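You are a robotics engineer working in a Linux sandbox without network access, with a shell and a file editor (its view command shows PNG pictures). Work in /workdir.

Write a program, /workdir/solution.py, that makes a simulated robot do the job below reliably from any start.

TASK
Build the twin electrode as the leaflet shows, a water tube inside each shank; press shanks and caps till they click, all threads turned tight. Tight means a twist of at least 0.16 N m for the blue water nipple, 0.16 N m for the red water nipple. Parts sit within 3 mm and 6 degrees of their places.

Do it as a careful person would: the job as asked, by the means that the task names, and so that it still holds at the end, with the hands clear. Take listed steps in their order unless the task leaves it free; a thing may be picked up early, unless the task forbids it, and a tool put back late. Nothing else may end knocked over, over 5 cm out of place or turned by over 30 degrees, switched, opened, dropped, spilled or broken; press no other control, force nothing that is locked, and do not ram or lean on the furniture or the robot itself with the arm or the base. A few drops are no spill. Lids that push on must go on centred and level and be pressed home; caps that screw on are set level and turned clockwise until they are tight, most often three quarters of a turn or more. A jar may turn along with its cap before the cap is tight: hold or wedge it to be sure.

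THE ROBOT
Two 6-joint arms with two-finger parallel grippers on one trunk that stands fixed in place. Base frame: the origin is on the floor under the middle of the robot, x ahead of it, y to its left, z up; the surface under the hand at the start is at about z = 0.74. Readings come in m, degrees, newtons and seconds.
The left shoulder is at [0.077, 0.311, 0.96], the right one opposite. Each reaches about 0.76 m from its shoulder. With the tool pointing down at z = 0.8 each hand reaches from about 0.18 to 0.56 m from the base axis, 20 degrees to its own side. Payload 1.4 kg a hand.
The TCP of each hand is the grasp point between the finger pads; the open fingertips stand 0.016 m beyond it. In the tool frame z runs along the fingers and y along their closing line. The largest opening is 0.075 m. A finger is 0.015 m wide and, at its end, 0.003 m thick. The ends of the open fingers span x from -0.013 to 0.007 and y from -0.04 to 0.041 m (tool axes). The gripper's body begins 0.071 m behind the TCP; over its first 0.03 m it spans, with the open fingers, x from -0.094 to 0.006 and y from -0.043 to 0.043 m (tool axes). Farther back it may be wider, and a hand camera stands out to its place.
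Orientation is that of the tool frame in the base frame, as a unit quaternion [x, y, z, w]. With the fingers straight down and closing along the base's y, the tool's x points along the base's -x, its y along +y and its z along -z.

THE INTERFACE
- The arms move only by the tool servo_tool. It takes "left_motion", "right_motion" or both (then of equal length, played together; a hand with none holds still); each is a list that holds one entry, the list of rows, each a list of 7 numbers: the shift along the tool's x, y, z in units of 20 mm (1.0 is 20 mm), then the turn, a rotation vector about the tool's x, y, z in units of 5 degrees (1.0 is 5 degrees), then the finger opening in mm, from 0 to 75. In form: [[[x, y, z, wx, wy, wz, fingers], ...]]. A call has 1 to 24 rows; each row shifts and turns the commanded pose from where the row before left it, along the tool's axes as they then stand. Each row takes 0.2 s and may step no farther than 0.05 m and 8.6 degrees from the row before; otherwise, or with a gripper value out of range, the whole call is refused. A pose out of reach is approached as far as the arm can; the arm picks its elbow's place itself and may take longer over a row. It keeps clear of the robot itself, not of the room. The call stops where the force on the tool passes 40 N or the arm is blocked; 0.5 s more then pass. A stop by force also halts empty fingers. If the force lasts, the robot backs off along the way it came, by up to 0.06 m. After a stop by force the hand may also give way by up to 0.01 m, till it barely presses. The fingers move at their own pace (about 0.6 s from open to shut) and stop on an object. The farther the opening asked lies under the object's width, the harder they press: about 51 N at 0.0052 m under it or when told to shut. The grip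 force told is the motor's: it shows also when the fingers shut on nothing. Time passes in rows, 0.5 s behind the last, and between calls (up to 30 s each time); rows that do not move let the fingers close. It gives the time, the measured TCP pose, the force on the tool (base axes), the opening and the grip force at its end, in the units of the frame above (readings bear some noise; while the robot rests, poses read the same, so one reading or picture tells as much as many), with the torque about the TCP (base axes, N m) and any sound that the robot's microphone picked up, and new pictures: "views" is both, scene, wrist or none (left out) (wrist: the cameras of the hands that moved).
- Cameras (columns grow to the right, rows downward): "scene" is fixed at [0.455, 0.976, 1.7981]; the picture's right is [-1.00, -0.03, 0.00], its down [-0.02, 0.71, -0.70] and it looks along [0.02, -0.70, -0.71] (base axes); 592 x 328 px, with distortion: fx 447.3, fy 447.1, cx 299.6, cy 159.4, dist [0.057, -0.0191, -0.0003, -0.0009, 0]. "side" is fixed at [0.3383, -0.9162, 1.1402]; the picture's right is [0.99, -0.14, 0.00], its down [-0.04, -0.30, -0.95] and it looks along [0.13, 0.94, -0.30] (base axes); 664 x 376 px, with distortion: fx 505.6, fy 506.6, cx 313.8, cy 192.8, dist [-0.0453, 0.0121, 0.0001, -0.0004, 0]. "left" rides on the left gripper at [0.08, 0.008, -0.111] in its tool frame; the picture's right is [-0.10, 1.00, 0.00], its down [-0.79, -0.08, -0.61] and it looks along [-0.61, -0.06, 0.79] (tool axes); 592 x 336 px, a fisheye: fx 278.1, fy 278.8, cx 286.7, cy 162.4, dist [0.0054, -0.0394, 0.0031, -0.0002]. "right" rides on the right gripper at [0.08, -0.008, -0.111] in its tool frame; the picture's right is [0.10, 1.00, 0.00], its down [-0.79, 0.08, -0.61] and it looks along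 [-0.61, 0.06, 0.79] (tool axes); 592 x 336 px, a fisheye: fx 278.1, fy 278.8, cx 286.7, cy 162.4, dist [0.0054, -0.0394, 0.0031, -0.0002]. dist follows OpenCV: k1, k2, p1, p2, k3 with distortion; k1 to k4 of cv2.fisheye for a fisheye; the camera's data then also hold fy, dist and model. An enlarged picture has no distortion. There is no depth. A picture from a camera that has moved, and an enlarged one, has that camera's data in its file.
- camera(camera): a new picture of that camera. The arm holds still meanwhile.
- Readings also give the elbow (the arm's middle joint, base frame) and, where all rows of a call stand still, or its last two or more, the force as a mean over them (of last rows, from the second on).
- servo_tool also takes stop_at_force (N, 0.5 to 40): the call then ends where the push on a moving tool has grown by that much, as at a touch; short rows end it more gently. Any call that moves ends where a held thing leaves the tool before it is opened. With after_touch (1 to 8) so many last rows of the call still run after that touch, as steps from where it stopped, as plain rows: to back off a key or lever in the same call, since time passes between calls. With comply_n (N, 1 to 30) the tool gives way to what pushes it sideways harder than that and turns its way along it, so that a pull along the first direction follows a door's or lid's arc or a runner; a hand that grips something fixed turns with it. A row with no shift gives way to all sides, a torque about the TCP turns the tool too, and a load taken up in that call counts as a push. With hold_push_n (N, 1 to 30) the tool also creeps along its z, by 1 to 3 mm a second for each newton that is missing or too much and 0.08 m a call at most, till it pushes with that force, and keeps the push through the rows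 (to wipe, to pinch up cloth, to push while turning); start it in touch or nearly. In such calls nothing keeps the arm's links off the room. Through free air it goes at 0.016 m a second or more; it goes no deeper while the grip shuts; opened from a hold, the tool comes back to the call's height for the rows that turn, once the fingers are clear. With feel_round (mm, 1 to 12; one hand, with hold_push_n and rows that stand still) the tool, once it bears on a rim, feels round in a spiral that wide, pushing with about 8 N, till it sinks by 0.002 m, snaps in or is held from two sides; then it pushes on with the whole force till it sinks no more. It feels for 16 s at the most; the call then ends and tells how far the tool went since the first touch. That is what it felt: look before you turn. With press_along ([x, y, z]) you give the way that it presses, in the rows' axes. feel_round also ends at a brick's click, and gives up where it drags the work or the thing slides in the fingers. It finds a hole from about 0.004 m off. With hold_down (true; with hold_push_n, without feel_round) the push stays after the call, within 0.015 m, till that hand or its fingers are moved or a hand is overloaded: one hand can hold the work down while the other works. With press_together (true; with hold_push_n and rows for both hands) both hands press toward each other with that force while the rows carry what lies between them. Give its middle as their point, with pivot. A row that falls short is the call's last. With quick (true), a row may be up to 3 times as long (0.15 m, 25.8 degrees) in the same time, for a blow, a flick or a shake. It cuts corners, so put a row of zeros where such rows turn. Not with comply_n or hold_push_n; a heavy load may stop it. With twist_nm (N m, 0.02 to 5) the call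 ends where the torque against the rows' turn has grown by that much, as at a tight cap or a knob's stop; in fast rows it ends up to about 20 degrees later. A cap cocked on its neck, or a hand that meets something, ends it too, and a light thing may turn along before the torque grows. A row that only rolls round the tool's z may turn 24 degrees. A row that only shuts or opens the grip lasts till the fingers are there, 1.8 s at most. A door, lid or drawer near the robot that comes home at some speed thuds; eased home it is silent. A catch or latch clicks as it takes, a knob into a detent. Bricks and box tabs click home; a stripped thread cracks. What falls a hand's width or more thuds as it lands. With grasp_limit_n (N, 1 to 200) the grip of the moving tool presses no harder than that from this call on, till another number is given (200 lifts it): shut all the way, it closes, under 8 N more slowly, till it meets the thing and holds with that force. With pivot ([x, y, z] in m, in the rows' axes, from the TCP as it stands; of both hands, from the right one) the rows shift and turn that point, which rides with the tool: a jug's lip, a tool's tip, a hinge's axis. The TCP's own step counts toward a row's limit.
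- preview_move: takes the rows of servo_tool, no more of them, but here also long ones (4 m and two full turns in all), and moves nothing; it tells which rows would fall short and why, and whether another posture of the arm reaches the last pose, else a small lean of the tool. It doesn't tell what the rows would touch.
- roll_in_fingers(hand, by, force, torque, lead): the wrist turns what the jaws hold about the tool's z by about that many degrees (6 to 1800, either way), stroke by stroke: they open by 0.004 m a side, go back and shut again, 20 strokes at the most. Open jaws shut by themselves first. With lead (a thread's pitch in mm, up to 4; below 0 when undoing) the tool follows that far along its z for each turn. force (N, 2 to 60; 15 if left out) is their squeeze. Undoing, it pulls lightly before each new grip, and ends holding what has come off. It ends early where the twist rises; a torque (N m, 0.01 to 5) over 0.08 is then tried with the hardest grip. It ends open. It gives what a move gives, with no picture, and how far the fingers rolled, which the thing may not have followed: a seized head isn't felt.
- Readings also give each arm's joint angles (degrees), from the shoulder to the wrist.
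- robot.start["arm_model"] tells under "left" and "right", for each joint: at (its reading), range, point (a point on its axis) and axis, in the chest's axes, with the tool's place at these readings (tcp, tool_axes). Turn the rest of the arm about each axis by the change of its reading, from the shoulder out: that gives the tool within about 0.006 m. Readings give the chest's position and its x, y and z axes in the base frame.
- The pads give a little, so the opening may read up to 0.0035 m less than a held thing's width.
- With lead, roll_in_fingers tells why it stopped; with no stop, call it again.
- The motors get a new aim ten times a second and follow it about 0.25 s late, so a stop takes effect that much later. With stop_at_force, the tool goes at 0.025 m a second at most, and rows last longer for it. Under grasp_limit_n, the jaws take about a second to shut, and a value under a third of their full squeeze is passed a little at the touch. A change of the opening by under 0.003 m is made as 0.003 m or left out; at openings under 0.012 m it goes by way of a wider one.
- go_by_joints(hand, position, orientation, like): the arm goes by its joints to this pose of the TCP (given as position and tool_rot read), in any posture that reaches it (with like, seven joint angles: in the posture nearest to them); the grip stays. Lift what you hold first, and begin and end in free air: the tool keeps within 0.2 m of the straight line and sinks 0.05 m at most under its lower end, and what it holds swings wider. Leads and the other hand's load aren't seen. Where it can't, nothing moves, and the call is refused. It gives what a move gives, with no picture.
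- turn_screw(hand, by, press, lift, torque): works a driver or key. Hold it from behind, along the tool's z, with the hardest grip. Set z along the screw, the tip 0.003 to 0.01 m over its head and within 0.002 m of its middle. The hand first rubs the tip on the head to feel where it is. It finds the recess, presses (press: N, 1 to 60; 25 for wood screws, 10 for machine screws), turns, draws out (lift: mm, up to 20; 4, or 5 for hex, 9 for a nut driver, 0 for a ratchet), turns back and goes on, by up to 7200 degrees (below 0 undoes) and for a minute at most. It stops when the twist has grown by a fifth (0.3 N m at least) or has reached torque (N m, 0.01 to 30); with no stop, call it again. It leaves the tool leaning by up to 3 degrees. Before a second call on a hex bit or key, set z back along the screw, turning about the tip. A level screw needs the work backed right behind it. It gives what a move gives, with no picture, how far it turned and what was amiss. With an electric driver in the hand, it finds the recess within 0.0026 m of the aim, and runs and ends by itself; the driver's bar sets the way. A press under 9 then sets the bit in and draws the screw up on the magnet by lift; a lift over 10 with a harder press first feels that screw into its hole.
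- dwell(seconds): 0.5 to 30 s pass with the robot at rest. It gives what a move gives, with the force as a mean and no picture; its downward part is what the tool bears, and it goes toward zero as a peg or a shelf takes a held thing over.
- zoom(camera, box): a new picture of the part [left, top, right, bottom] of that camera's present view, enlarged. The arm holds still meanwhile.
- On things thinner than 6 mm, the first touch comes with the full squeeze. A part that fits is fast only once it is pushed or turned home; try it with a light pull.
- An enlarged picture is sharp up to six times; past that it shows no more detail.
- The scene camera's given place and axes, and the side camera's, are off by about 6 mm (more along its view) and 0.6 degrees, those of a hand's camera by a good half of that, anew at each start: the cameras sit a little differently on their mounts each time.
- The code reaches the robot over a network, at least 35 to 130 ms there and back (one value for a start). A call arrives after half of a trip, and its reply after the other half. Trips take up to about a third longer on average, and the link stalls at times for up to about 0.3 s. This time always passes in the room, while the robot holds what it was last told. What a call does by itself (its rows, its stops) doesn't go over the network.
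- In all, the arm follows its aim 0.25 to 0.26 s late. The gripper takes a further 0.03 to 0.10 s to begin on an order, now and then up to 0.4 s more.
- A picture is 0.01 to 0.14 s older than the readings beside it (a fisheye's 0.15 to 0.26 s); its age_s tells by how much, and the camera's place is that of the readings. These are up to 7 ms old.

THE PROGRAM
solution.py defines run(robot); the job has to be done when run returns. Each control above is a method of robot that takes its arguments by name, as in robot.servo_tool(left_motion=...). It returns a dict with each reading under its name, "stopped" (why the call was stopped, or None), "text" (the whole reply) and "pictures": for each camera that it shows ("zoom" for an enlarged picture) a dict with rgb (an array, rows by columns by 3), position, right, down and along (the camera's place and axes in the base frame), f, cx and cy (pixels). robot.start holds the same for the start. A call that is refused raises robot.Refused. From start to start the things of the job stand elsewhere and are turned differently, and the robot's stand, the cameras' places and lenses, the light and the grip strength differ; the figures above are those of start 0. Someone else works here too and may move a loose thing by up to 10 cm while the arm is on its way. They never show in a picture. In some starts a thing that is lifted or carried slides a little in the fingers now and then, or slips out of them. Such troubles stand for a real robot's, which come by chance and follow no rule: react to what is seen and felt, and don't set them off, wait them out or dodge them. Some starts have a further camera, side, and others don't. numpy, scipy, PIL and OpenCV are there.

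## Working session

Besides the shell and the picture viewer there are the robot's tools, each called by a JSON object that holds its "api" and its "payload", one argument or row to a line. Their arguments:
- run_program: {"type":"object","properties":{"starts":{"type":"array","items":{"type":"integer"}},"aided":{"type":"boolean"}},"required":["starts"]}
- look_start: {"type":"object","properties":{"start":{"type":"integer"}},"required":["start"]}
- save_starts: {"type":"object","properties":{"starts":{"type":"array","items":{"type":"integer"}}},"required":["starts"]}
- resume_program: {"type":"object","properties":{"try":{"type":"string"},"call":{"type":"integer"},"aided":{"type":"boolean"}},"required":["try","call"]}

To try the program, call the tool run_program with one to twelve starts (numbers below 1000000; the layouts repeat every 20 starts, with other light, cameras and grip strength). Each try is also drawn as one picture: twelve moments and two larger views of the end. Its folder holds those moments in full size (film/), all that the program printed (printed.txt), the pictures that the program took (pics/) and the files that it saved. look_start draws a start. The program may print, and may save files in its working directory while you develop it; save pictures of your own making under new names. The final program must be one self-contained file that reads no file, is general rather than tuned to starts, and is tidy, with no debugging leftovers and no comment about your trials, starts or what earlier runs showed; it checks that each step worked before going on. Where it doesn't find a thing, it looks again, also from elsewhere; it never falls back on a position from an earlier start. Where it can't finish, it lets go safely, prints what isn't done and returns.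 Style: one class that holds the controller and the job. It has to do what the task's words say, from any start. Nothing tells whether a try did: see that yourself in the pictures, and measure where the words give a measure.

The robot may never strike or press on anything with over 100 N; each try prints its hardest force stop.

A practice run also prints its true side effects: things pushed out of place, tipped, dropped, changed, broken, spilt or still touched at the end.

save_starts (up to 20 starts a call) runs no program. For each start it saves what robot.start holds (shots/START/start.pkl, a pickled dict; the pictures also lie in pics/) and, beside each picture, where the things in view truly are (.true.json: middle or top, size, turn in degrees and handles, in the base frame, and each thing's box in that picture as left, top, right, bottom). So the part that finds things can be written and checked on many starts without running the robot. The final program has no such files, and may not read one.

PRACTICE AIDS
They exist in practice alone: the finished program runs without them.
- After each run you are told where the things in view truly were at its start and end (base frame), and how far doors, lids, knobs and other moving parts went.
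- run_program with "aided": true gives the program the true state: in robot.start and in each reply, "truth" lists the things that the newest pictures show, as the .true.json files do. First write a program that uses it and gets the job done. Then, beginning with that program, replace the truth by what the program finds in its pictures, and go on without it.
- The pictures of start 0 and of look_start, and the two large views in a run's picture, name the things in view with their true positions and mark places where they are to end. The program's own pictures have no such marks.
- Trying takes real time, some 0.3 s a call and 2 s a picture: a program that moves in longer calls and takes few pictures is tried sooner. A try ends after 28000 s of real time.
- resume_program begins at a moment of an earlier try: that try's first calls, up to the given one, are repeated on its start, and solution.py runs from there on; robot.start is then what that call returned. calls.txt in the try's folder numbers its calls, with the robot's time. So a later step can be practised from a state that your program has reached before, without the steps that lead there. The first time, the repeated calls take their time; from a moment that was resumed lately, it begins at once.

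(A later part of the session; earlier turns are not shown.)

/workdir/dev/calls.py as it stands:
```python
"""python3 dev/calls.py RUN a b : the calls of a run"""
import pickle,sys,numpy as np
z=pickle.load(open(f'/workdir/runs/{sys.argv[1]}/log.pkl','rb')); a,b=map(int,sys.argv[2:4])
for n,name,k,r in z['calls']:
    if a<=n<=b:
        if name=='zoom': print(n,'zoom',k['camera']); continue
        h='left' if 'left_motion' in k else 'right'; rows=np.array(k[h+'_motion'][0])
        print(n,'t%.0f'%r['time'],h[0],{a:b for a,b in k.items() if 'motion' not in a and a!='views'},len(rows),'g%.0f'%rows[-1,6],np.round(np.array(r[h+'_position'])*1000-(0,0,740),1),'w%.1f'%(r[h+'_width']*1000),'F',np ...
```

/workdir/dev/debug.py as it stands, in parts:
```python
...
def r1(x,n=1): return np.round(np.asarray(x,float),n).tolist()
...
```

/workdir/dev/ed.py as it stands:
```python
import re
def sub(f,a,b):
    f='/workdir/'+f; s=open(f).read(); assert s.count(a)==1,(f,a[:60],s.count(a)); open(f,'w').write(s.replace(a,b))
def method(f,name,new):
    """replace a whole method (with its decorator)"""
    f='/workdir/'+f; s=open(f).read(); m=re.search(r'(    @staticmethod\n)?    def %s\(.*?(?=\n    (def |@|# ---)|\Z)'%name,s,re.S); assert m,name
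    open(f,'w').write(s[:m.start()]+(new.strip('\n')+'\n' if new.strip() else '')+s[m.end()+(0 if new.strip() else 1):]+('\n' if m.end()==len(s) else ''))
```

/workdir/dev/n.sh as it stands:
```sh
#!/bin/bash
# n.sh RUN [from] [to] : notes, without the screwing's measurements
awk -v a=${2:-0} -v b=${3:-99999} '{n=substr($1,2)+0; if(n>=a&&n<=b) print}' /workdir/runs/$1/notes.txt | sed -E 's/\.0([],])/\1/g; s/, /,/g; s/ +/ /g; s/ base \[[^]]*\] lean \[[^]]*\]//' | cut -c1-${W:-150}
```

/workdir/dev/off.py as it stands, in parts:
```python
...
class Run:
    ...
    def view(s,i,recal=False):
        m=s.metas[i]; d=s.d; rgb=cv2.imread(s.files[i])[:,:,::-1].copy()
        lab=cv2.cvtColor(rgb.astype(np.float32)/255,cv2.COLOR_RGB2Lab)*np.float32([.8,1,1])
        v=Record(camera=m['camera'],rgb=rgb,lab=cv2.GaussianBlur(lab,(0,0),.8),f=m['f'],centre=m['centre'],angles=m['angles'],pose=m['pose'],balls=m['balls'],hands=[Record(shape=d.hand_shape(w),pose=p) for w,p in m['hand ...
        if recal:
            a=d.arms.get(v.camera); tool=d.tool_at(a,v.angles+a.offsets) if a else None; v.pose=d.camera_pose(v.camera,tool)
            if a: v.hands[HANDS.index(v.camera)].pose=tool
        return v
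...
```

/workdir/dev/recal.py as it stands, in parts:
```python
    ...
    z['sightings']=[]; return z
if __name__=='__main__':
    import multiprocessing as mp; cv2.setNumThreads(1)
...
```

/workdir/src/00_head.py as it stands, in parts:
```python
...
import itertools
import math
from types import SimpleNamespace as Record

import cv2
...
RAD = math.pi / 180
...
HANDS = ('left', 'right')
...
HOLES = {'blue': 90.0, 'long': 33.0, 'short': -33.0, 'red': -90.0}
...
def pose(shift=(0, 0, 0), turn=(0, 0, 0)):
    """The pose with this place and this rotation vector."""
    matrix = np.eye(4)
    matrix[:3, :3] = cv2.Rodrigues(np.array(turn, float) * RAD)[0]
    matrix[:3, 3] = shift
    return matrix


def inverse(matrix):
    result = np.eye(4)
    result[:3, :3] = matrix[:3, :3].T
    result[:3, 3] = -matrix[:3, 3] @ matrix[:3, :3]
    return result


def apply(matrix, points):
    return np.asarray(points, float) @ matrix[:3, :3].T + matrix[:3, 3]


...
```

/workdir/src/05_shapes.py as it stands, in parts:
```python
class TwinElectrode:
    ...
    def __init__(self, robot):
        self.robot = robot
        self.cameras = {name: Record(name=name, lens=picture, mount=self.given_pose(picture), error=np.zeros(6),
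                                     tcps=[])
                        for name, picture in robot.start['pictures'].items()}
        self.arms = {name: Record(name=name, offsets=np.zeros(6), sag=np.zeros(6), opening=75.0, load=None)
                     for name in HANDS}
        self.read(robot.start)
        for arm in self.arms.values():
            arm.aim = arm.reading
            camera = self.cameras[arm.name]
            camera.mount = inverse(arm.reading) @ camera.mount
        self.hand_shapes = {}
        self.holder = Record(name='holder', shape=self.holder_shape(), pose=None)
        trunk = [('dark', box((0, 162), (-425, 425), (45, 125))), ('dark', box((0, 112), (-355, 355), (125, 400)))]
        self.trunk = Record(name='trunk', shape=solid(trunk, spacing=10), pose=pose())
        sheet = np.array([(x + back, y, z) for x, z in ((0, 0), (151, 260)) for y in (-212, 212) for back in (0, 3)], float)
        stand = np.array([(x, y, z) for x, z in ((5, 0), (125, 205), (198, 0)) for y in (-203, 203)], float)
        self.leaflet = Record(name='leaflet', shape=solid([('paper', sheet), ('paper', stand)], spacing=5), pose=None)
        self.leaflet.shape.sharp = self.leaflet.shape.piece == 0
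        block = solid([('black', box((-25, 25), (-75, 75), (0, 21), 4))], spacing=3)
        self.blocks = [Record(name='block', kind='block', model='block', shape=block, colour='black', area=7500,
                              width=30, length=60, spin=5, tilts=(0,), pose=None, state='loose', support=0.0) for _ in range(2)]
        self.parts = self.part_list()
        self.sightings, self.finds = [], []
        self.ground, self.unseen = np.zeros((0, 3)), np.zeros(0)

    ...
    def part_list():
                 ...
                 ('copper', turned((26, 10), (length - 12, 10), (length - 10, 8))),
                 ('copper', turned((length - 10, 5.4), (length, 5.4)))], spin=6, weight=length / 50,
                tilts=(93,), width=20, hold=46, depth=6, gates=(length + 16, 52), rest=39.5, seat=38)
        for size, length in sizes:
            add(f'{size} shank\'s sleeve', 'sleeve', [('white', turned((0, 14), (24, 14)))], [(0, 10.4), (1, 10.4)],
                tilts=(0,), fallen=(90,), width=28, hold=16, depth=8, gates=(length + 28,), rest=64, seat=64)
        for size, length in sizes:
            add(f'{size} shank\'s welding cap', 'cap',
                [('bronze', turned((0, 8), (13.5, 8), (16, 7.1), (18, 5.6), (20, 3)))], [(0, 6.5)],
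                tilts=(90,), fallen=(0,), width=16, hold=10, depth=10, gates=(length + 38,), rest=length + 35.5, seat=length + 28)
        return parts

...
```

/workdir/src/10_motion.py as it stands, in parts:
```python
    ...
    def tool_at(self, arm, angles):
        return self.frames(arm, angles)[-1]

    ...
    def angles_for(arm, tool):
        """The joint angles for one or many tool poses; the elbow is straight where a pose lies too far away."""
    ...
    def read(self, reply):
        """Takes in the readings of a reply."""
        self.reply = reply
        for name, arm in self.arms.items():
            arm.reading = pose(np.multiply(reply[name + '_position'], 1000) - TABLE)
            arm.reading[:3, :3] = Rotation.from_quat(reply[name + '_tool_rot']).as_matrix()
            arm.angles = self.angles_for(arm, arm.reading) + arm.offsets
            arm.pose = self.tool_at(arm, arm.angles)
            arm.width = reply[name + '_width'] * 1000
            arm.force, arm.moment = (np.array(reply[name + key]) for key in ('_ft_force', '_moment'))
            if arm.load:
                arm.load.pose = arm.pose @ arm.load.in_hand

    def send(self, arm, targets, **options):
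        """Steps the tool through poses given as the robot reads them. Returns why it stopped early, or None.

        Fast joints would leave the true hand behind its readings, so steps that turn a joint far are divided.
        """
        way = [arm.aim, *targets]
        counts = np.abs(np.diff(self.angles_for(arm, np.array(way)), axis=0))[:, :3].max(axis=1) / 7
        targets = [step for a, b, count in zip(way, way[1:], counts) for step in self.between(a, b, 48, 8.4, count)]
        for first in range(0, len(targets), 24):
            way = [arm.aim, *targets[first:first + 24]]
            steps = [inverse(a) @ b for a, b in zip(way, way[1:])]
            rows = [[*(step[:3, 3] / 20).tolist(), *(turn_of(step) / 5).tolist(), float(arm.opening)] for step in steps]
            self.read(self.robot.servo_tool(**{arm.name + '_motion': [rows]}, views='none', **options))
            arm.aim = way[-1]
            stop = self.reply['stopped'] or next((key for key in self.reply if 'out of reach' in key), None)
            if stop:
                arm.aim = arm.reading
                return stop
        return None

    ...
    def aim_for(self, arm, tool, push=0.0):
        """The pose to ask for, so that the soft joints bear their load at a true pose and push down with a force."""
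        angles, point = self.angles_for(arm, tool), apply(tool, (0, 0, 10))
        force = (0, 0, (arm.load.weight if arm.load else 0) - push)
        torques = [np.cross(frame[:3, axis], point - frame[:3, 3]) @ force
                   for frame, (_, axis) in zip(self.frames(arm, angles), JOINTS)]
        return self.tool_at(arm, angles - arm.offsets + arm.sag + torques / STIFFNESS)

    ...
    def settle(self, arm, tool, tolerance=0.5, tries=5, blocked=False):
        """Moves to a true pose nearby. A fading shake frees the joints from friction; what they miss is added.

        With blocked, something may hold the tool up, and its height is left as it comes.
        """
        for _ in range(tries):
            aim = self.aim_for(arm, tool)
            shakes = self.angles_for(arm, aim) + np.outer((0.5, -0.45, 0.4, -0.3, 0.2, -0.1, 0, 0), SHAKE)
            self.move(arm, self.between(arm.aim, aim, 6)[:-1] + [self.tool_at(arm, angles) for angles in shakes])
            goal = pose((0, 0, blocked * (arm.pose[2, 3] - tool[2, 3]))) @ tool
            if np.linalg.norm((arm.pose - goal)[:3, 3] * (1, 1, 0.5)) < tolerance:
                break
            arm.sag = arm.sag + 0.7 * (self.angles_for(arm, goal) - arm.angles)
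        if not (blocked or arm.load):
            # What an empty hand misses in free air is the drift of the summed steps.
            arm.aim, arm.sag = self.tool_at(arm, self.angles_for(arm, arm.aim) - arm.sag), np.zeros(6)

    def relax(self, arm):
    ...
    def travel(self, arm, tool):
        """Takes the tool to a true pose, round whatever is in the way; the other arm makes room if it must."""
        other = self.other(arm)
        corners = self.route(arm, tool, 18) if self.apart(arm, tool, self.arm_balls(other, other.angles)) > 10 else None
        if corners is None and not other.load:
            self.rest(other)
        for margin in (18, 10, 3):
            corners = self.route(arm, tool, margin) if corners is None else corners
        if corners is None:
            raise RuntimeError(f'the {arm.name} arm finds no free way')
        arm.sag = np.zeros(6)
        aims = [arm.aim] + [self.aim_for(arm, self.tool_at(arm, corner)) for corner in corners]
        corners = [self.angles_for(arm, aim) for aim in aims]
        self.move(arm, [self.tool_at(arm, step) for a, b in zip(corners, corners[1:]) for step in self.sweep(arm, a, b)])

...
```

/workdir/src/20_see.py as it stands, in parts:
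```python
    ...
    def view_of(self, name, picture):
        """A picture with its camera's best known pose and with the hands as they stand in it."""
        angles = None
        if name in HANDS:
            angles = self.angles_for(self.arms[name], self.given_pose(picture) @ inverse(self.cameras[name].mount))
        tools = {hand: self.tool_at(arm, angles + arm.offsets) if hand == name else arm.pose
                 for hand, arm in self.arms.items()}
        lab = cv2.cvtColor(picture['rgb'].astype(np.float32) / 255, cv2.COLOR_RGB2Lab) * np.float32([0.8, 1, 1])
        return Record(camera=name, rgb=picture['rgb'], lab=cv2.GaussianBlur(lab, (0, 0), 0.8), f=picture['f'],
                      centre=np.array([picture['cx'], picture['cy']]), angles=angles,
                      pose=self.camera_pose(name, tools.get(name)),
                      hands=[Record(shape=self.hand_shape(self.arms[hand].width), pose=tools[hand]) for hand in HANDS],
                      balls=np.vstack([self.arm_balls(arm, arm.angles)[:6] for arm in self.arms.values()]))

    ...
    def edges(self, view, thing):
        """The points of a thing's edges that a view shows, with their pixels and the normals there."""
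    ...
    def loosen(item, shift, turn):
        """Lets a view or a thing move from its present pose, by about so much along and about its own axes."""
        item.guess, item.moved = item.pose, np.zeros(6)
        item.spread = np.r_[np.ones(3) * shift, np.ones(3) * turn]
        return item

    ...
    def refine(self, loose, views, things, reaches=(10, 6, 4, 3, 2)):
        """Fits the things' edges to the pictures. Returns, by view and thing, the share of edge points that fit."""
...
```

View /workdir/dev/t.png

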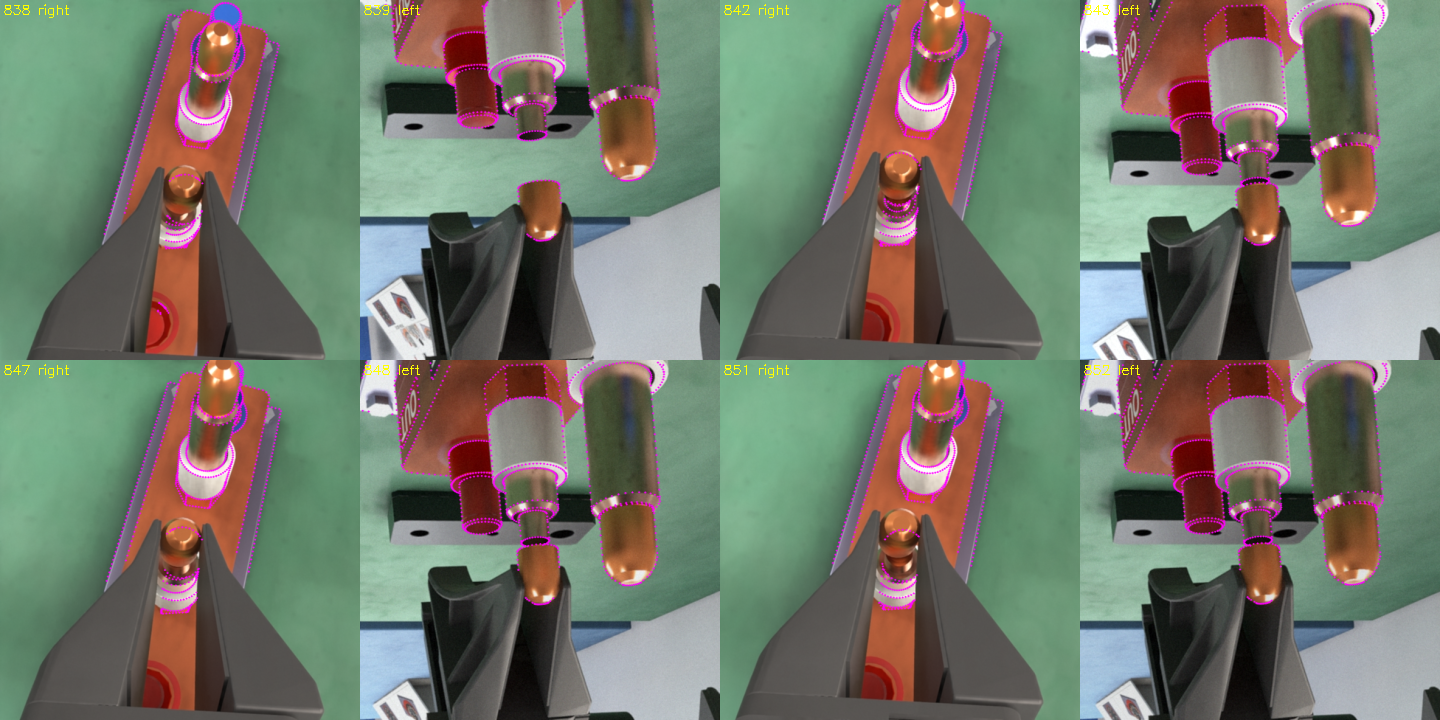

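```bash
cd /workdir; dev/n.sh 023_start3 930 975; echo; dev/n.sh 023_start5 | grep -v "stroke 2[12]\|stroke 1" | awk '{n=substr($1,2)+0; if(n>1030&&n<1140||!/ m /&&n<1030) print}' | head -150; cd dev; NOGUESS=1 python3 pv.py 023_start3 841 842 844 845 849 850 853 854
```

```text
[930 t1628] m [0.1,-0,139.4] -> [0.1,-0.9,139.6] lean [-0.3,0.3] [98,100] true [0,-1,139] tilt 0 F [0,-0,-0]
[931 t1628] < heard: pop
[936 t1638] m [0.1,-0.6,134] -> [0.1,-0,134.5] lean [1.2,-0.8] [93,100] true [0,0,134] tilt 2 F [-1,0,-1]
[937 t1638] < heard: snap
[942 t1647] m [-0.7,0.3,139.4] -> [-0.9,0.2,139] lean [0.4,-0.6] [98,100] true [-1,0,138] tilt 1 F [0,-0,0]
[948 t1656] m [0.3,-0.2,134.3] -> [0.1,-0,134.5] lean [-0.2,0.3] [93,100] true [0,0,134] tilt 0 F [-1,1,1]
[951 t1659] m [-0.2,0.6,139.1] -> [0,0.8,139.4] lean [-0.4,-0.2] [98,100] true [0,1,138] tilt 0 F [-1,-0,-0]
[957 t1669] m [-0.1,0,135.2] -> [-0,-0.1,135] lean [0.9,0.1] [92,100] true [0,0,134] tilt 1 F [0,-1,0]
[962 t1676] m [0.1,0.1,140.6] -> [0.2,0,140.9] lean [-0.5,-0] [96,100] true [0,0,140] tilt 0 F [-1,-1,-1]
[968 t1686] m [0.1,-0.8,135] -> [0.1,0.2,134.7] lean [2,-1] [97,100] true [0,0,134] tilt 3 F [1,0,-0]
[968 t1686] PRINT Trying again: the long shank's welding cap does not go in
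[968 t1686] RECOVER long shank's welding cap held False
[970 t1689] recovered held
[970 t1689] STEP long shank's welding cap held
[970 t1689] setting 5.8 watcher 6.3

[53 t60] SURVEY 14 [5,5] leaflet True [1.8,0.5,1.1,0.9,0.5,0.5,1,0.5,0.8,0.6,0.6,0.5,1,0.6]
[53 t60] STEP blue water nipple loose
[56 t74] identify left [0.8,0.14] [385,250,12] [0.52,-0.86,0]
[56 t74] plan left tilt 63.0 open 44 total 7.1 direct
[59 t82] last look [0.95] [-1.2,-0.1,-1,0.1,0.1,-0]
[62 t88] closed left width 24.1 in hand [14.5,-0,20.2] [-0.89,0,-0.45]
[63 t90] STEP blue water nipple held
[63 t90] setting 6.4 watcher 7.2
[85 t122] STEP blue water nipple set
[97 t148] stroke 6 20 0.11
[104 t159] stroke 6 20 0.08
[112 t171] stroke 6 20 0.04
[120 t183] stroke 6 20 0.11
[128 t195] stroke 6 20 0.03
[135 t205] stroke 6 20 0.03
[143 t217] stroke 6 20 0.06
[151 t229] stroke 6 20 0.12
[159 t241] stroke 6 20 0.06
[166 t251] stroke 6 20 0.13
[174 t263] stroke 6 20 0.03
[182 t276] stroke 6 20 0.03
[190 t288] stroke 6 20 0.07
[198 t300] stroke 6 20 0.11
[206 t313] stroke 6 20 0.06
[214 t325] stroke 6 20 0.05
[222 t338] stroke 6 20 0.09
[230 t350] stroke 6 20 0.11
[238 t362] stroke 6 20 0.03
[246 t375] stroke 6 20 0.09
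[254 t387] stroke 6 20 0.1
[262 t400] stroke 6 20 0.1
[269 t410] stroke 6 20 0.05
[276 t420] stroke 6 20 0.09
[284 t432] stroke 6 20 0.01
[292 t444] stroke 6 20 0.08
[300 t457] stroke 6 20 0.1
[308 t470] stroke 6 20 0.11
[316 t484] stroke 6 20 0.09
[324 t496] stroke 6 20 0.04
[332 t508] stroke 6 20 0.09
[340 t521] stroke 6 20 0.14
[348 t534] stroke 6 20 0.05
[356 t546] stroke 6 20 -0.03
[364 t559] stroke 6 20 0.1
[372 t572] stroke 6 20 0.1
[376 t577] < stopped in row 1 (left hand): the held thing left the tool; the commanded pose is now the measured one
[376 t580] PRINT Trying again: the left arm was stopped: stopped in row 1 (left hand): the held thing left the tool; the commanded pose is now the mea
[376 t580] RECOVER blue water nipple set False
[381 t586] AIM OFF left [7.2,-2.5,-0.9] [0.3,2.6,-0.4]
[383 t587] recovered set
[383 t587] STEP blue water nipple set
[395 t610] stroke 6 20 0.09
[403 t623] stroke 6 20 -0.04
[411 t635] stroke 6 20 0.13
[419 t647] stroke 6 20 0.2
[427 t659] stroke 6 30 0.37
[433 t669] stroke 6 34 0.42
[435 t672] STEP red water nipple loose
[439 t680] identify right [0.95,0.25] [613,-67,13] [0.77,0.63,-0]
[439 t680] plan right tilt 12.0 open 56 total 4.2 ROUGH
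[442 t687] last look [0.92] [-1.4,-0.4,-1.3,-0.1,0.1,-0]
[447 t698] closed right width 25.5 in hand [14.8,-0,-1.7] [-0.84,0,0.55]
[453 t712] STEP red water nipple loose
[456 t715] identify right [0.95,0.27] [379,64,13] [0.59,0.8,0]
[456 t715] plan left tilt 63.0 open 44 total 5.2 direct
[460 t728] last look [0.98] [-0.5,-2.3,-3.1,0.4,0.6,0]
[465 t739] closed left width 24.1 in hand [15.3,-0,19.3] [-0.9,0,-0.44]
[466 t741] STEP red water nipple held
[466 t741] setting 6.8 watcher 7.9
[500 t792] STEP red water nipple set
[574 t968] < stopped in row 2 (right hand): the held thing left the tool; the commanded pose is now the measured one
[584 t989] stroke 7 30 0.43
[591 t1001] stroke 7 34 0.39
[593 t1004] STEP blue dust cap loose
[596 t1007] identify right [0.69,0.69] [391,-136,10] [0,-0,1]
[596 t1007] plan left tilt 42.0 open 36 total 4.7 direct
[600 t1018] last look [1] [0.7,3.3,0.3,-0.1,-0.6,-0]
[605 t1029] closed left width 17.3 in hand [10.5,0,21.7] [-0.67,-0,-0.74]
[606 t1031] STEP blue dust cap held
[606 t1031] setting 4.4 watcher 5.5
[636 t1074] STEP blue dust cap set
[643 t1090] closed left width 17.0 in hand [4.4,0,22] [-0.32,-0,-0.95]
[646 t1095] < heard: snap
[647 t1101] press 15 True tilt 18.0
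[650 t1104] STEP red dust cap loose
[653 t1110] identify right [0.64,0.64] [324,-171,10] [0,0,1]
[653 t1110] plan right tilt 18.0 open 36 total 4.4 direct
[656 t1114] last look [0.99] [2.9,-1.7,-0.3,-0.4,0.1,0]
[660 t1122] closed right width 17.3 in hand [2.5,0,20.7] [-0.3,-0,-0.95]
[661 t1124] STEP red dust cap held
[661 t1124] setting 7.1 watcher 7.4
[678 t1151] STEP red dust cap set
[680 t1154] < heard: snap
[681 t1159] press 15 True tilt 18.0
[684 t1163] STEP long water tube loose
[687 t1166] identify left [0.79,0.79] [498,176,50] [0.01,-0,1]
[687 t1166] plan left tilt 42.0 open 26 total 3.0 direct
[690 t1170] last look [0.93] [-3.9,-1.1,-0,0.1,-0.2,0]
[693 t1177] closed left width 6.8 in hand [50.3,-0,63] [-0.67,0,-0.74]
[694 t1178] STEP long water tube held
[694 t1178] setting 0.8 watcher 2.6
[730 t1232] STEP long water tube set
[730 t1232] STEP short water tube loose
[733 t1237] identify right [0.77,0.77] [612,-304,38] [0.01,0,1]
[733 t1237] plan right tilt 34.0 open 26 total 3.6 direct
[736 t1241] last look [0.72] [0.5,-1.9,0.1,0,0.2,-0]
[739 t1248] closed right width 6.8 in hand [27.8,0,49.4] [-0.56,-0,-0.83]
[740 t1250] STEP short water tube held
[740 t1250] setting 1.9 watcher 3.1
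[771 t1295] STEP short water tube set
[771 t1295] STEP long shank loose
[774 t1300] identify left [0.77,0.36] [586,66,11] [-0.65,0.76,-0.04]
[774 t1300] plan right tilt 70.0 open 38 total 11.8 direct
[778 t1310] last look [0.69] [-0.6,1,1.8,-0.5,-0.8,-0]
[783 t1321] closed right width 18.7 in hand [39.6,0,35.4] [-0.93,-0,-0.36]
[784 t1323] STEP long shank held
[784 t1323] setting 1.5 watcher 2.7
[785 t1328] AIM OFF right [17.7,1.1,-3.7] [-0.2,3.5,1.3]
[830 t1392] STEP long shank set
[838 t1413] closed right width 20.1 in hand [11.1,0,49.2] [-0.31,-0,-0.95]
[841 t1422] press 15 False tilt 18.0
[843 t1424] < heard: snap
[844 t1431] press 21 True tilt 18.0
[847 t1434] STEP short shank loose
[850 t1438] identify right [0.61,0.32] [312,-358,12] [-0.85,0.53,-0.06]
[850 t1438] plan right tilt 0.0 open 50 total 2.7 ROUGH
[853 t1444] last look [0.67] [0.6,-1.8,-0.8,-0.4,-0.1,0.5]
[856 t1451] closed right width 20.1 in hand [-47.5,-0,4.1] [1,0,0.06]
[862 t1467] STEP short shank loose
[865 t1470] identify right [0.72,0.44] [344,-382,12] [-0.49,-0.87,-0.06]
[865 t1470] plan right tilt 57.0 open 50 total 5.2 direct
[868 t1480] last look [0.7] [-0.5,1.6,-1.2,0.3,0.1,-0.3]
[872 t1489] closed right width 20.1 in hand [37,-0,31.5] [-0.84,0,-0.54]
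[873 t1491] STEP short shank held
[873 t1491] setting 1.4 watcher 2.6
[875 t1499] AIM OFF right [11.6,5.1,-0] [-0.6,1.8,1.4]
[905 t1540] STEP short shank set
[912 t1557] closed right width 19.7 in hand [12.6,0,50.2] [-0.31,-0,-0.95]
[915 t1565] press 15 False tilt 18.0
[917 t1567] < heard: snap
[918 t1574] press 21 True tilt 18.0
[921 t1577] STEP long shank's sleeve loose
[924 t1580] identify left [0.95,0.95] [380,-31,13] [0,0,1]
[924 t1580] plan right tilt 34.0 open 46 total 3.8 direct
[928 t1589] last look [0.88] [-0.5,-0.6,1.7,0.2,-0.1,0]
[931 t1595] closed right width 28.2 in hand [6.6,0,21.2] [-0.56,-0,-0.83]
[932 t1597] STEP long shank's sleeve held
[932 t1597] setting 7.2 watcher 8.1
[956 t1635] STEP long shank's sleeve set
[956 t1635] STEP short shank's sleeve loose
```

View /workdir/dev/t.png

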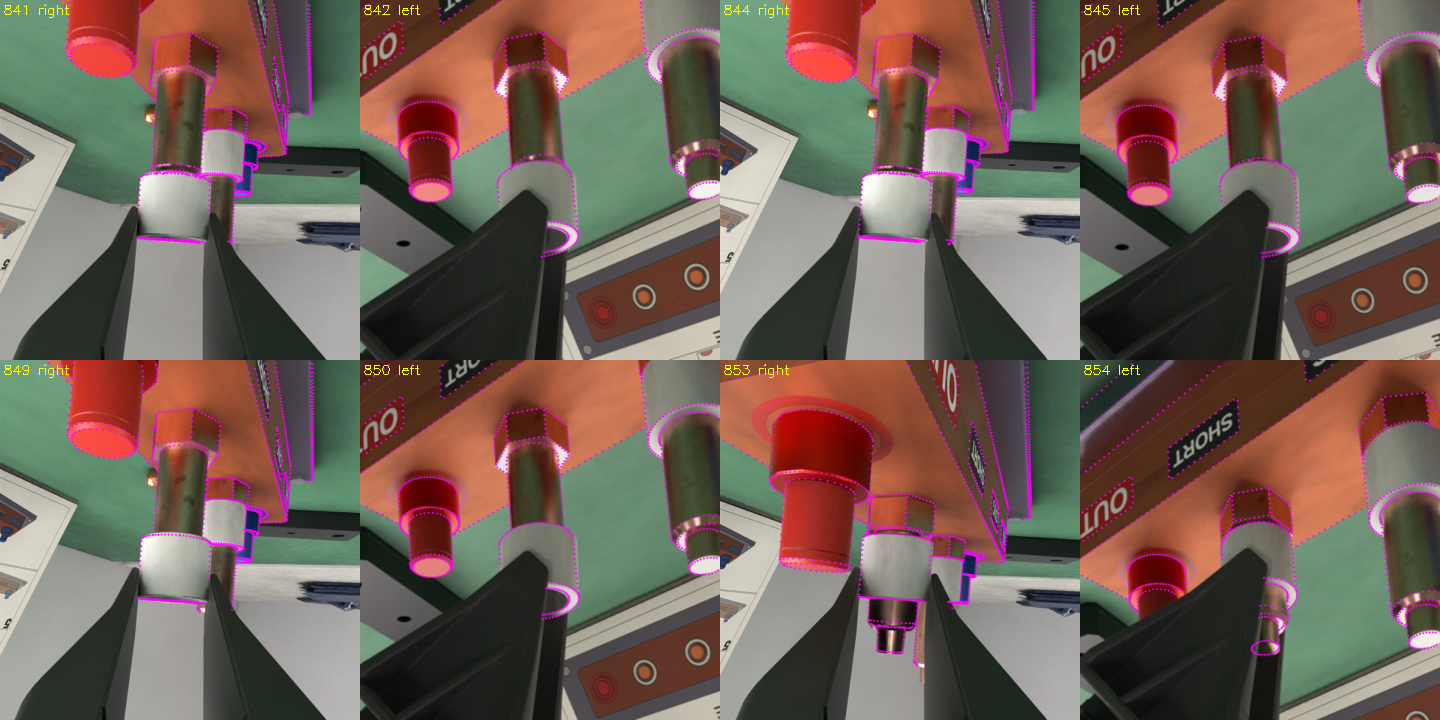

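```bash
cd /workdir; dev/n.sh 023_start5 956 1165 | head -70; python3 dev/calls.py 023_start5 1090 1110
```

```text
[956 t1635] m [0.9,-0.1,64.2] -> [0.4,-0.4,64.3] lean [0.2,0.6] [82,62] true [-0,-0,64] tilt 0 F [0,0,-1]
[956 t1635] STEP long shank's sleeve set
[956 t1635] STEP short shank's sleeve loose
[959 t1640] identify right [0.94,0.94] [371,-250,13] [0,0.01,1]
[959 t1640] plan right tilt 26.0 open 46 total 3.8 direct
[962 t1645] last look [0.82] [0.6,-0.6,0.2,0.1,-0.5,-0]
[967 t1656] closed right width 28.6 in hand [5.3,-0,22.5] [-0.43,0,-0.9]
[968 t1657] STEP short shank's sleeve held
[968 t1657] setting 6.5 watcher 7.5
[974 t1669] m [0.5,-0.8,122.5] -> [3.7,1.7,120.2] lean [0.1,-0.2] [82,70] true [4,2,120] tilt 0 F [1,-1,0]
[979 t1676] m [0.3,-0.4,105.6] -> [0.6,-0.5,105.4] lean [-0.5,0.1] [81,73] true [-0,-1,105] tilt 1 F [1,1,1]
[982 t1680] m [0.2,-0.2,98.1] -> [0.3,0.1,98.3] lean [-0.2,-0] [89,76] true [-0,-0,98] tilt 0 F [-2,0,0]
[984 t1684] < heard: pop
[986 t1686] m [0.7,0.3,67.7] -> [-0.4,-0.6,68.3] lean [3.2,2.6] [82,85] true [-0,-0,68] tilt 4 F [-2,-1,1]
[987 t1686] < heard: snap
[990 t1690] m [-0.4,-0.6,68.3] -> [0.2,-1,64.1] lean [-0,0.9] [84,72] true [-0,-1,64] tilt 0 F [2,-0,-1]
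[990 t1690] STEP short shank's sleeve set
[990 t1690] STEP long shank's welding cap loose
[993 t1695] identify left [0.83,0.2] [579,250,8] [-0.84,0.54,0]
[993 t1695] plan left tilt -50.0 open 34 total 11.4 direct
[996 t1700] last look [0.99] [0.2,-0.9,-1.7,2.6,0.1,-0]
[1001 t1710] closed left width 15.0 in hand [-10,0,21.7] [0.77,-0,-0.64]
[1002 t1712] STEP long shank's welding cap held
[1002 t1712] setting 7.6 watcher 4.5
[1009 t1727] m [-0.2,-0.5,155] -> [-2.7,-4.9,155.7] lean [0.8,3.4] [43,60] true [-1,1,153] tilt 2 F [0,-1,0]
[1015 t1737] m [-0.8,-0.4,138.7] -> [-0.6,-0.7,139.6] lean [-1.4,-0.4] [39,55] true [1,5,136] tilt 5 F [2,-0,0]
[1019 t1742] m [0.3,0.2,139.9] -> [-0,-0.2,139.6] lean [-0.8,-0.4] [40,56] true [1,6,136] tilt 5 F [1,0,0]
[1025 t1752] m [-0,-0.5,139.1] -> [0.2,-0.3,139.6] lean [-0.3,-0.5] [36,53] true [2,6,136] tilt 4 F [2,-1,3]
[1029 t1757] m [0.3,0.5,139.9] -> [-0.1,0.3,139.7] lean [0.7,-1.5] [36,56] true [1,6,136] tilt 5 F [-3,1,0]
[1035 t1767] m [-0.5,0.2,139.4] -> [0.1,0,139.6] lean [-0.9,-1] [36,60] true [1,6,136] tilt 3 F [-4,1,1]
[1041 t1777] m [0.4,-0.7,140] -> [0.4,0.2,139.5] lean [-0,-1.5] [41,57] true [2,6,136] tilt 2 F [2,-1,-1]
[1045 t1782] m [-0.1,-0.2,139.5] -> [0.5,0.7,140.1] lean [-2,-6] [41,59] true [2,7,136] tilt 2 F [-2,1,0]
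[1051 t1792] m [-0.1,0.8,140.3] -> [-0.9,-0.5,140.2] lean [-1.2,-5.7] [39,68] true [1,6,135] tilt 8 F [-2,1,1]
[1057 t1802] m [-0.1,0.2,140] -> [0.3,3.1,137.3] lean [1.5,-0.8] [36,81] true [2,7,134] tilt 14 F [-3,1,2]
[1063 t1812] m [-0.4,-0.5,138.3] -> [0.7,0.7,137.8] lean [-1.3,-2] [36,88] true [2,5,135] tilt 14 F [-2,2,-1]
[1064 t1812] < heard: pop
[1065 t1815] < heard: snap
[1069 t1821] m [-1.7,0.7,139.2] -> [-1.4,2.2,137.7] lean [-1,1.1] [48,80] true [-1,4,136] tilt 21 F [4,0,-1]
[1074 t1829] m [0.5,0.1,139] -> [1,0.5,139.4] lean [-1.4,-1.4] [50,70] true [2,3,137] tilt 20 F [-3,1,1]
[1075 t1829] < heard: pop
[1080 t1839] m [0.5,0.2,135.1] -> [1.4,3.5,133.1] lean [1.8,5] [94,89] true [2,3,133] tilt 23 F [3,0,1]
[1084 t1844] m [-0.1,1.1,133.7] -> [0.6,1.5,133.8] lean [1,2.4] [90,80] true [-0,-0,133] tilt 18 F [3,0,0]
[1085 t1844] < heard: snap
[1088 t1848] m [0.6,1.5,133.8] -> [1.2,4.1,133.5] lean [1.3,-1] [89,98] true [1,3,134] tilt 18 F [-1,0,-1]
[1088 t1848] STEP long shank's welding cap set
[1095 t1863] < heard: pop
[1095 t1865] closed right width 15.0 in hand [1.3,-0,20.7] [-0.31,0,-0.95]
[1099 t1875] press 15 False tilt 18.0
[1102 t1879] < heard: snap
[1103 t1886] press 21 True tilt 19.0
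[1104 t1886] m [0,0,129.2] -> [0.2,-0.3,132.2] lean [-0,-0] [82] true [3,1,130] tilt 17 F [-8,-4,0]
[1108 t1898] press 28 False tilt 18.0
[1109 t1898] m [0,0,129] -> [0.2,-0.2,132] lean [-0,-0] [85] true [2,1,129] tilt 17 F [-6,-4,-0]
[1109 t1898] PRINT Trying again: the long shank's welding cap does not go home
[1109 t1898] RECOVER long shank's welding cap set False
[1116 t1906] m [0,0,129.5] -> [0.2,-0.1,132.5] lean [-0,-0] [88] true [2,1,130] tilt 17 F [4,1,2]
[1116 t1906] recovered set
[1116 t1906] STEP long shank's welding cap set
[1124 t1922] closed right width 15.0 in hand [2,0,20] [-0.31,-0,-0.95]
[1127 t1930] press 15 False tilt 18.0
[1130 t1936] < heard: pop
[1130 t1939] press 21 False tilt 18.0
[1132 t1941] < heard: snap
[1133 t1948] press 28 True tilt 19.0
[1134 t1948] m [0,0,131.4] -> [0.2,-0.1,131.5] lean [-0.1,-0] [92] true [2,1,129] tilt 16 F [-5,-3,1]
[1134 t1948] PRINT Trying again: the long shank's welding cap does not go home
[1134 t1948] RECOVER long shank's welding cap set False
[1141 t1956] m [0,0,131.6] -> [0.1,-0,132.1] lean [0,-0] [90] true [2,1,129] tilt 15 F [1,1,-0]
[1141 t1956] recovered set
[1141 t1956] STEP long shank's welding cap set
1090 t1855 r {} 8 g34 [513.4 -65.9 196.1] w33.7 F [-10.  -5.  -3.] M [0.02, -0.03, 0.07]   []
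1091 t1858 r {} 12 g34 [517.7 -62.3 168.5] w33.7 F [1. 1. 0.] M [-0.02, 0.02, -0.04]   []
1092 t1859 r {} 4 g34 [521.8 -61.6 160.2] w33.7 F [ 0. -0. -0.] M [-0.01, -0.01, -0.07]   []
1093 t1861 r {} 8 g34 [523.5 -61.4 158.6] w33.7 F [0. 0. 1.] M [-0.03, 0.02, -0.04]   []
1094 t1863 r {} 8 g34 [520.3 -59.6 152.3] w33.7 F [-1. -2. -1.] M [0.02, -0.03, -0.01]   []
1095 t1865 r {'grasp_limit_n': 200} 2 g0 [521.8 -60.6 155.3] w15.0 F [-0. -0.  0.] M [-0.04, -0.02, -0.05]   ['heard']
1096 t1867 r {} 8 g0 [522.4 -62.5 155.1] w15.0 F [ 1. -0.  1.] M [0.0, 0.0, -0.02]   []
1097 t1869 r {} 8 g0 [521.7 -62.4 155.1] w15.0 F [-0.  0.  0.] M [0.03, -0.03, -0.02]   []
1098 t1873 r {} 16 g0 [520.8 -62.4 148.6] w15.0 F [ 0. -1. 14.] M [0.02, -0.02, -0.03]   []
1099 t1875 r {} 7 g0 [521.3 -62.2 151.7] w15.0 F [-5. -3.  1.] M [0.05, -0.08, -0.02]   []
1100 t1877 r {} 8 g0 [521.5 -63.9 152.5] w15.0 F [6. 4. 1.] M [-0.02, 0.0, -0.07]   []
1101 t1879 r {} 8 g0 [520.4 -63.  152.3] w15.0 F [ 2. -0. -1.] M [0.01, -0.07, -0.03]   []
1102 t1883 r {} 16 g0 [520.4 -62.8 146.2] w15.0 F [-2. -1. 19.] M [0.02, -0.09, 0.01]   ['heard']
1103 t1886 r {} 10 g0 [521.8 -61.8 151. ] w15.0 F [-8. -4.  0.] M [0.12, -0.15, -0.01]   []
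1104 zoom right
1105 t1888 r {} 9 g0 [522.5 -63.4 152.3] w15.0 F [2. 1. 0.] M [-0.03, -0.04, 0.03]   []
1106 t1891 r {} 8 g0 [522.1 -62.5 152.7] w15.0 F [9. 4. 1.] M [0.0, 0.03, -0.02]   []
1107 t1894 r {} 16 g0 [517.4 -63.7 140.5] w15.0 F [-3. -2. 24.] M [0.07, -0.19, 0.02]   []
1108 t1898 r {} 12 g0 [521.5 -62.2 150.8] w15.0 F [-6. -4. -0.] M [0.07, -0.16, -0.04]   []
1109 zoom right
1110 t1899 l {} 1 g26 [254.9 370.7 257.2] w26.2 F [ 1. -0.  0.] M [-0.04, 0.02, 0.04]   []
```

```bash
cd /workdir/dev; python3 pv.py 023_start5 996 1008 1009 1014 1015 1079 1080 1104
```

```text
(no output)
```

View /workdir/dev/t.png

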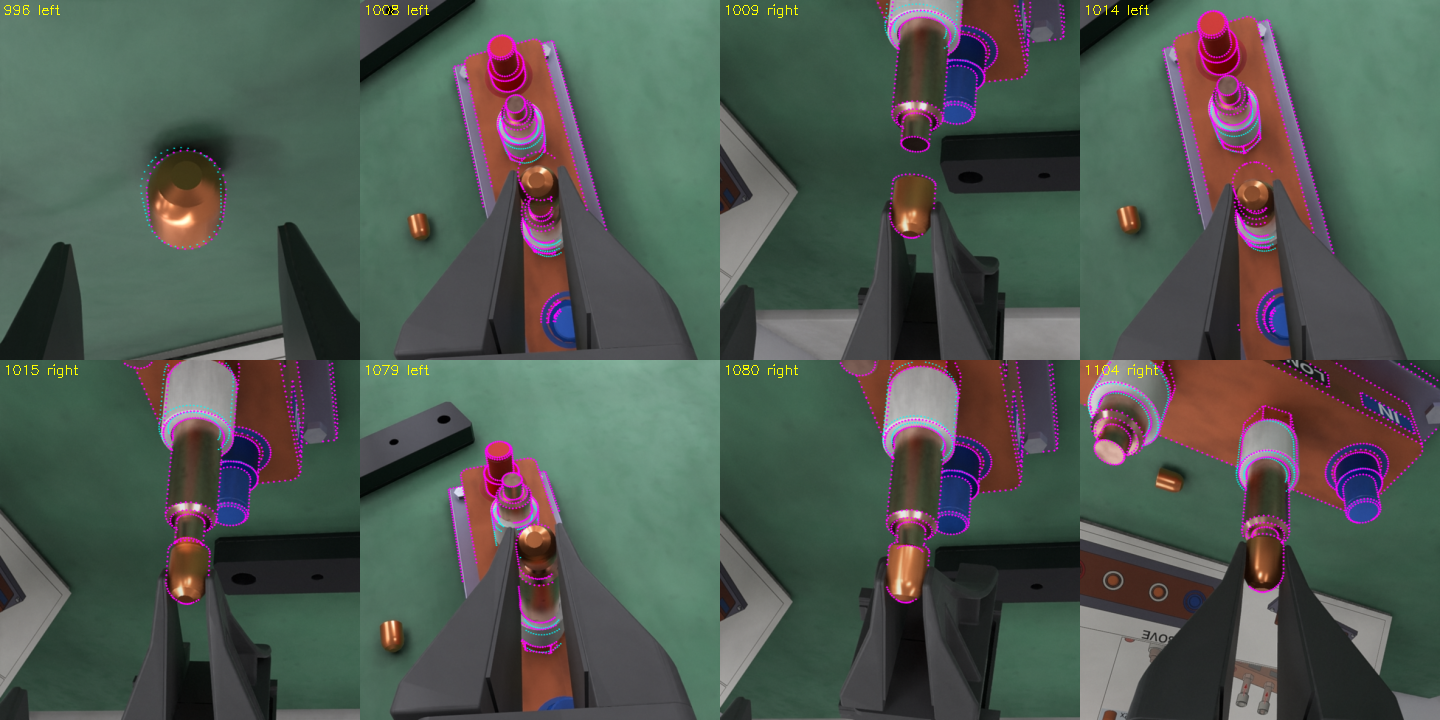

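```bash
cd /workdir; grep -h "heard" runs/023_start*/notes.txt | sed -E 's/^\[[^]]*\] +//' | sort | uniq -c; cat > dev/e.py <<'E'
from ed import *
# --- a local, visual correction of each arm's place
sub('src/05_shapes.py',"offsets=np.zeros(6), sag=np.zeros(6), opening=75.0, load=None)\n                     for name in HANDS}",
 "offsets=np.zeros(6), sag=np.zeros(6), bias=np.zeros(3), opening=75.0,\n                                  load=None) for name in HANDS}\n        self.popped = False")
sub('src/10_motion.py','''        """Takes in the readings of a reply."""
        self.reply = reply
''','''        """Takes in the readings of a reply. An arm's bias is what its camera has shown of their error at this spot."""
        self.reply = reply
''')
sub('src/10_motion.py',"            arm.pose = self.tool_at(arm, arm.angles)\n","            arm.pose = pose(arm.bias) @ self.tool_at(arm, arm.angles)\n")
sub('src/10_motion.py',"""            arm.aim = way[-1]
""","""            arm.aim = way[-1]
            for sound in re.findall(r'\\b(pop|snap|click)\\b', self.reply['text']):
                self.popped = sound == 'pop'
""")
sub('src/00_head.py',"import math\n","import math\nimport re\n")
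sub('src/10_motion.py',"""        angles, point = self.angles_for(arm, tool), apply(tool, (0, 0, 10))
""","""        angles, point = self.angles_for(arm, pose(-arm.bias) @ tool), apply(tool, (0, 0, 10))
""")
sub('src/10_motion.py',"""            arm.sag = arm.sag + 0.7 * (self.angles_for(arm, goal) - arm.angles)
        if not (blocked or arm.load):
            # What an empty hand misses in free air is the drift of the summed steps.
            arm.aim, arm.sag = self.tool_at(arm, self.angles_for(arm, arm.aim) - arm.sag), np.zeros(6)
""","""            arm.sag = arm.sag + 0.7 * (self.angles_for(arm, pose(-arm.bias) @ goal) - arm.angles)

    def settle_free(self, arm, tool):
        \"\"\"Settles an empty hand in free air. What it misses there is the drift of the summed steps.\"\"\"
        self.settle(arm, tool, 1.2, 3)
        arm.aim, arm.sag = self.tool_at(arm, self.angles_for(arm, arm.aim) - arm.sag), np.zeros(6)
""")
sub('src/10_motion.py',"        arm.sag = np.zeros(6)\n        aims","        arm.sag, arm.bias = np.zeros(6), np.zeros(3)\n        aims")
sub('src/20_see.py',"""        tools = {hand: self.tool_at(arm, angles + arm.offsets) if hand == name else arm.pose
""","""        tools = {hand: pose(arm.bias) @ self.tool_at(arm, angles + arm.offsets) if hand == name else arm.pose
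""")
sub('src/05_shapes.py',"[(0, 6.5)],","[(0, 6.5), (1, 3.1)],")
sub('src/05_shapes.py',"rest=length + 35.5, seat=length + 28)","rest=length + 36,\n                seat=length + 28)")
E
cd dev; python3 e.py; cat > epi.py <<'E'
"""offline replay of the in-hand measurements of some runs"""
from off import *
def episodes(r):
    """lists of measurements (lists of meta indices) while a part is held over the holder"""
    eps=[]; cur=None; M=r.metas
    i=0
    while i<len(M):
        m=M[i]; held=[k for k,(s,p) in m['parts'].items() if s=='held']
        if held and 'fit' in m and 'holder' in m['fit'][1]:
            j=i+1
            while j<len(M) and M[j]['n']==M[j-1]['n']+1 and M[j]['camera'] not in [M[k]['camera'] for k in range(i,j)]: j+=1
            if cur is None or cur[0]!=held[0]: cur=(held[0],[]); eps.append(cur)
            cur[1].append(list(range(i,j))); i=j
        else: cur=None; i+=1
    return eps
def setup(r,m):
    d=r.d; d.holder.pose=m['holder']; d.leaflet.pose=m['leaflet']
    for p in d.parts: p.state,p.pose=m['parts'][p.name]
    for b,T in zip(d.blocks,m['blocks']): b.pose=T
def true_off(r,p,m):
    T,n=m['true'][p.name]; c=apply(T,(0,0,p.length/2))
    k=r.log['true']['blue water nipple'][:3,3]; hole=np.array([525,np.round((k[1]-90)/50)*50+HOLES[p.hole],0])
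    return c-hole,math.acos(T[2,2])/RAD
if __name__=='__main__':
  for run in sys.argv[1:]:
    r=Run(run); d=r.d
    for name,ms in episodes(r):
        idx=ms[0]; setup(r,r.metas[idx[0]]); p=next(q for q in d.parts if q.name==name); out=[]
        for i in idx:
            v=r.view(i); fixed=[d.holder]+[o for o in d.parts if o.state=='home' and o.kind!='tube']
            l=[d.loosen(v,2.5,.7)]; sh=d.refine(l,[v],fixed,(16,10,6,4,3,2)); at=p.pose[:3,3]
            out.append('%s %s %s n%d'%(v.camera[0],r1(apply(v.pose@inverse(v.guess),at)-at),r1(sh[0,0],2),len(d.edges(v,d.holder)[0])))
        print(run[-6:],r.metas[idx[0]]['n'],name[:22].ljust(22),' | '.join(out))
E
export OMP_NUM_THREADS=1; python3 epi.py 023_start0 023_start3 023_start4 023_start5
```

```text
     16 < heard: pop
     28 < heard: snap
start0 108 blue water nipple      l [-0.1, 2.6, -0.4] 0.91 n865 | r [-1.3, -1.6, -0.8] 1.0 n338
start0 234 red water nipple       r [-0.1, -1.5, -2.0] 0.94 n229 | l [0.8, -3.8, -2.1] 0.63 n176
start0 385 blue dust cap          l [-0.9, 0.0, 0.1] 0.9 n485 | r [1.3, -2.1, -1.2] 0.99 n152
start0 419 red dust cap           r [0.1, 0.1, -0.0] 0.9 n415 | l [-1.0, -0.4, -2.0] 0.96 n78
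start0 458 long water tube        l [-1.8, -0.5, -0.5] 0.98 n235 | r [1.1, -3.1, -0.1] 0.99 n313
start0 493 short water tube       r [-0.8, -0.4, -0.4] 0.98 n302 | l [0.7, 2.2, -0.1] 0.96 n262
start0 539 long shank             l [-2.2, -3.3, -0.1] 0.98 n257 | r [0.9, -4.1, 1.4] 0.97 n115
start0 600 short shank            r [-0.9, -1.8, -3.5] 0.99 n235 | l [-0.3, 2.5, -0.4] 0.97 n79
start0 666 long shank's sleeve    l [-0.2, 1.8, -0.3] 0.97 n216 | r [-2.6, -0.3, 0.6] 0.0 n0
start0 699 short shank's sleeve   r [-0.7, -0.3, -0.7] 0.93 n313 | l [-1.3, 2.4, 0.8] 1.0 n45
start0 734 long shank's welding c l [-1.4, -1.0, -1.2] 0.25 n3 | r [0.6, -3.9, -0.0] 0.75 n9
start0 838 short shank's welding  r [-0.5, -2.1, -3.1] 1.0 n252 | l [-0.3, 2.3, -0.4] 0.98 n60
start3 73 blue water nipple      r [-3.9, -1.9, -3.6] 0.72 n368 | l [0.1, -0.6, 0.3] 0.91 n377
start3 233 red water nipple       r [-1.9, 2.6, -2.0] 0.95 n279 | l [0.1, 1.7, -1.8] 0.96 n271
start3 386 blue dust cap          l [0.1, -0.9, -0.5] 0.8 n618 | r [-1.5, -0.8, -2.6] 1.0 n123
start3 428 red dust cap           l [-1.9, -1.2, -2.3] 0.91 n229 | r [2.1, -1.8, -0.2] 0.97 n376
start3 532 long water tube        l [-1.3, -1.6, -0.7] 0.98 n187 | r [0.7, -0.9, -1.6] 0.95 n323
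start3 606 short water tube       r [-2.0, 0.9, -1.6] 0.99 n303 | l [0.3, 2.3, -0.2] 0.91 n249
start3 664 long shank             l [0.0, -0.0, -0.0] 0.0 n0 | r [0.9, -0.8, -1.3] 0.0 n0
start3 738 short shank            r [-3.6, 2.3, -2.5] 1.0 n72 | l [-0.2, 2.7, -0.7] 0.97 n58
start3 798 long shank's sleeve    l [-0.8, -0.8, -0.5] 0.74 n327 | r [-2.6, -1.6, -0.1] 0.33 n4
start3 829 short shank's sleeve   r [-0.8, -1.7, -1.5] 0.88 n308 | l [-0.7, 1.9, 0.5] 1.0 n58
start3 893 long shank's welding c l [-1.2, -0.3, -1.2] 1.0 n16 | r [-1.6, -2.0, -0.5] 0.08 n1
start3 1080 long shank's welding c l [-0.8, -1.8, -1.5] 0.94 n14 | r [-1.2, -2.6, -0.1] 0.08 n1
start3 1199 long shank's welding c l [-1.6, -0.5, -0.6] 0.94 n18 | r [-0.9, -2.4, -0.3] 0.0 n0
start3 1310 long shank's welding c l [-0.9, -1.5, -1.1] 1.0 n17 | r [-1.4, -2.5, 0.1] 0.0 n0
start3 1419 long shank's welding c l [-2.8, 0.3, -0.7] 1.0 n12 | r [-2.1, -0.3, -0.4] 0.08 n1
start3 1525 long shank's welding c l [-1.0, -0.7, -1.7] 0.97 n16 | r [-0.6, -1.7, -0.5] 0.08 n1
start3 1636 long shank's welding c l [-3.1, 0.3, 0.0] 0.94 n17 | r [-2.0, -0.4, -0.4] 0.0 n0
start4 127 blue water nipple      l [0.0, -0.1, -1.4] 0.91 n527 | r [-3.1, -1.4, -1.4] 0.98 n324
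start4 262 red water nipple       r [-1.9, -2.4, 3.2] 0.49 n212 | l [-0.4, -0.3, -2.8] 0.95 n264
start5 69 blue water nipple      l [-3.3, 0.2, -1.2] 0.94 n377 | r [1.7, -1.8, -2.2] 0.95 n370
start5 474 red water nipple       l [-1.8, 1.2, -0.3] 0.28 n234 | r [-0.2, 0.6, 0.6] 0.88 n419
start5 612 blue dust cap          l [-0.8, 1.8, -0.2] 0.9 n488 | r [1.0, -1.4, -1.5] 0.97 n140
start5 667 red dust cap           r [1.0, -0.2, 0.2] 0.83 n658 | l [0.9, 0.8, -0.8] 0.94 n83
start5 700 long water tube        l [-1.4, 0.9, -1.3] 0.84 n373 | r [1.1, -2.2, -0.5] 0.96 n316
start5 746 short water tube       r [-0.3, 0.1, -0.8] 0.96 n352 | l [0.4, 1.4, 0.3] 0.93 n278
start5 790 long shank             r [-1.4, -0.3, -2.9] 0.0 n0 | l [0.9, -0.4, 0.1] 1.0 n28
start5 880 short shank            r [-0.8, -1.7, -1.0] 0.88 n266 | l [-1.9, -0.5, 1.0] 1.0 n20
start5 938 long shank's sleeve    r [-1.5, 0.6, -1.1] 0.98 n129 | l [0.4, 1.6, -1.0] 0.94 n157
start5 973 short shank's sleeve   r [0.5, -0.4, -0.5] 0.84 n392 | l [-1.9, 1.9, 1.1] 1.0 n29
start5 1008 long shank's welding c l [-1.6, 0.6, -2.9] 0.91 n227 | r [0.9, -2.5, -0.2] 0.93 n130
```

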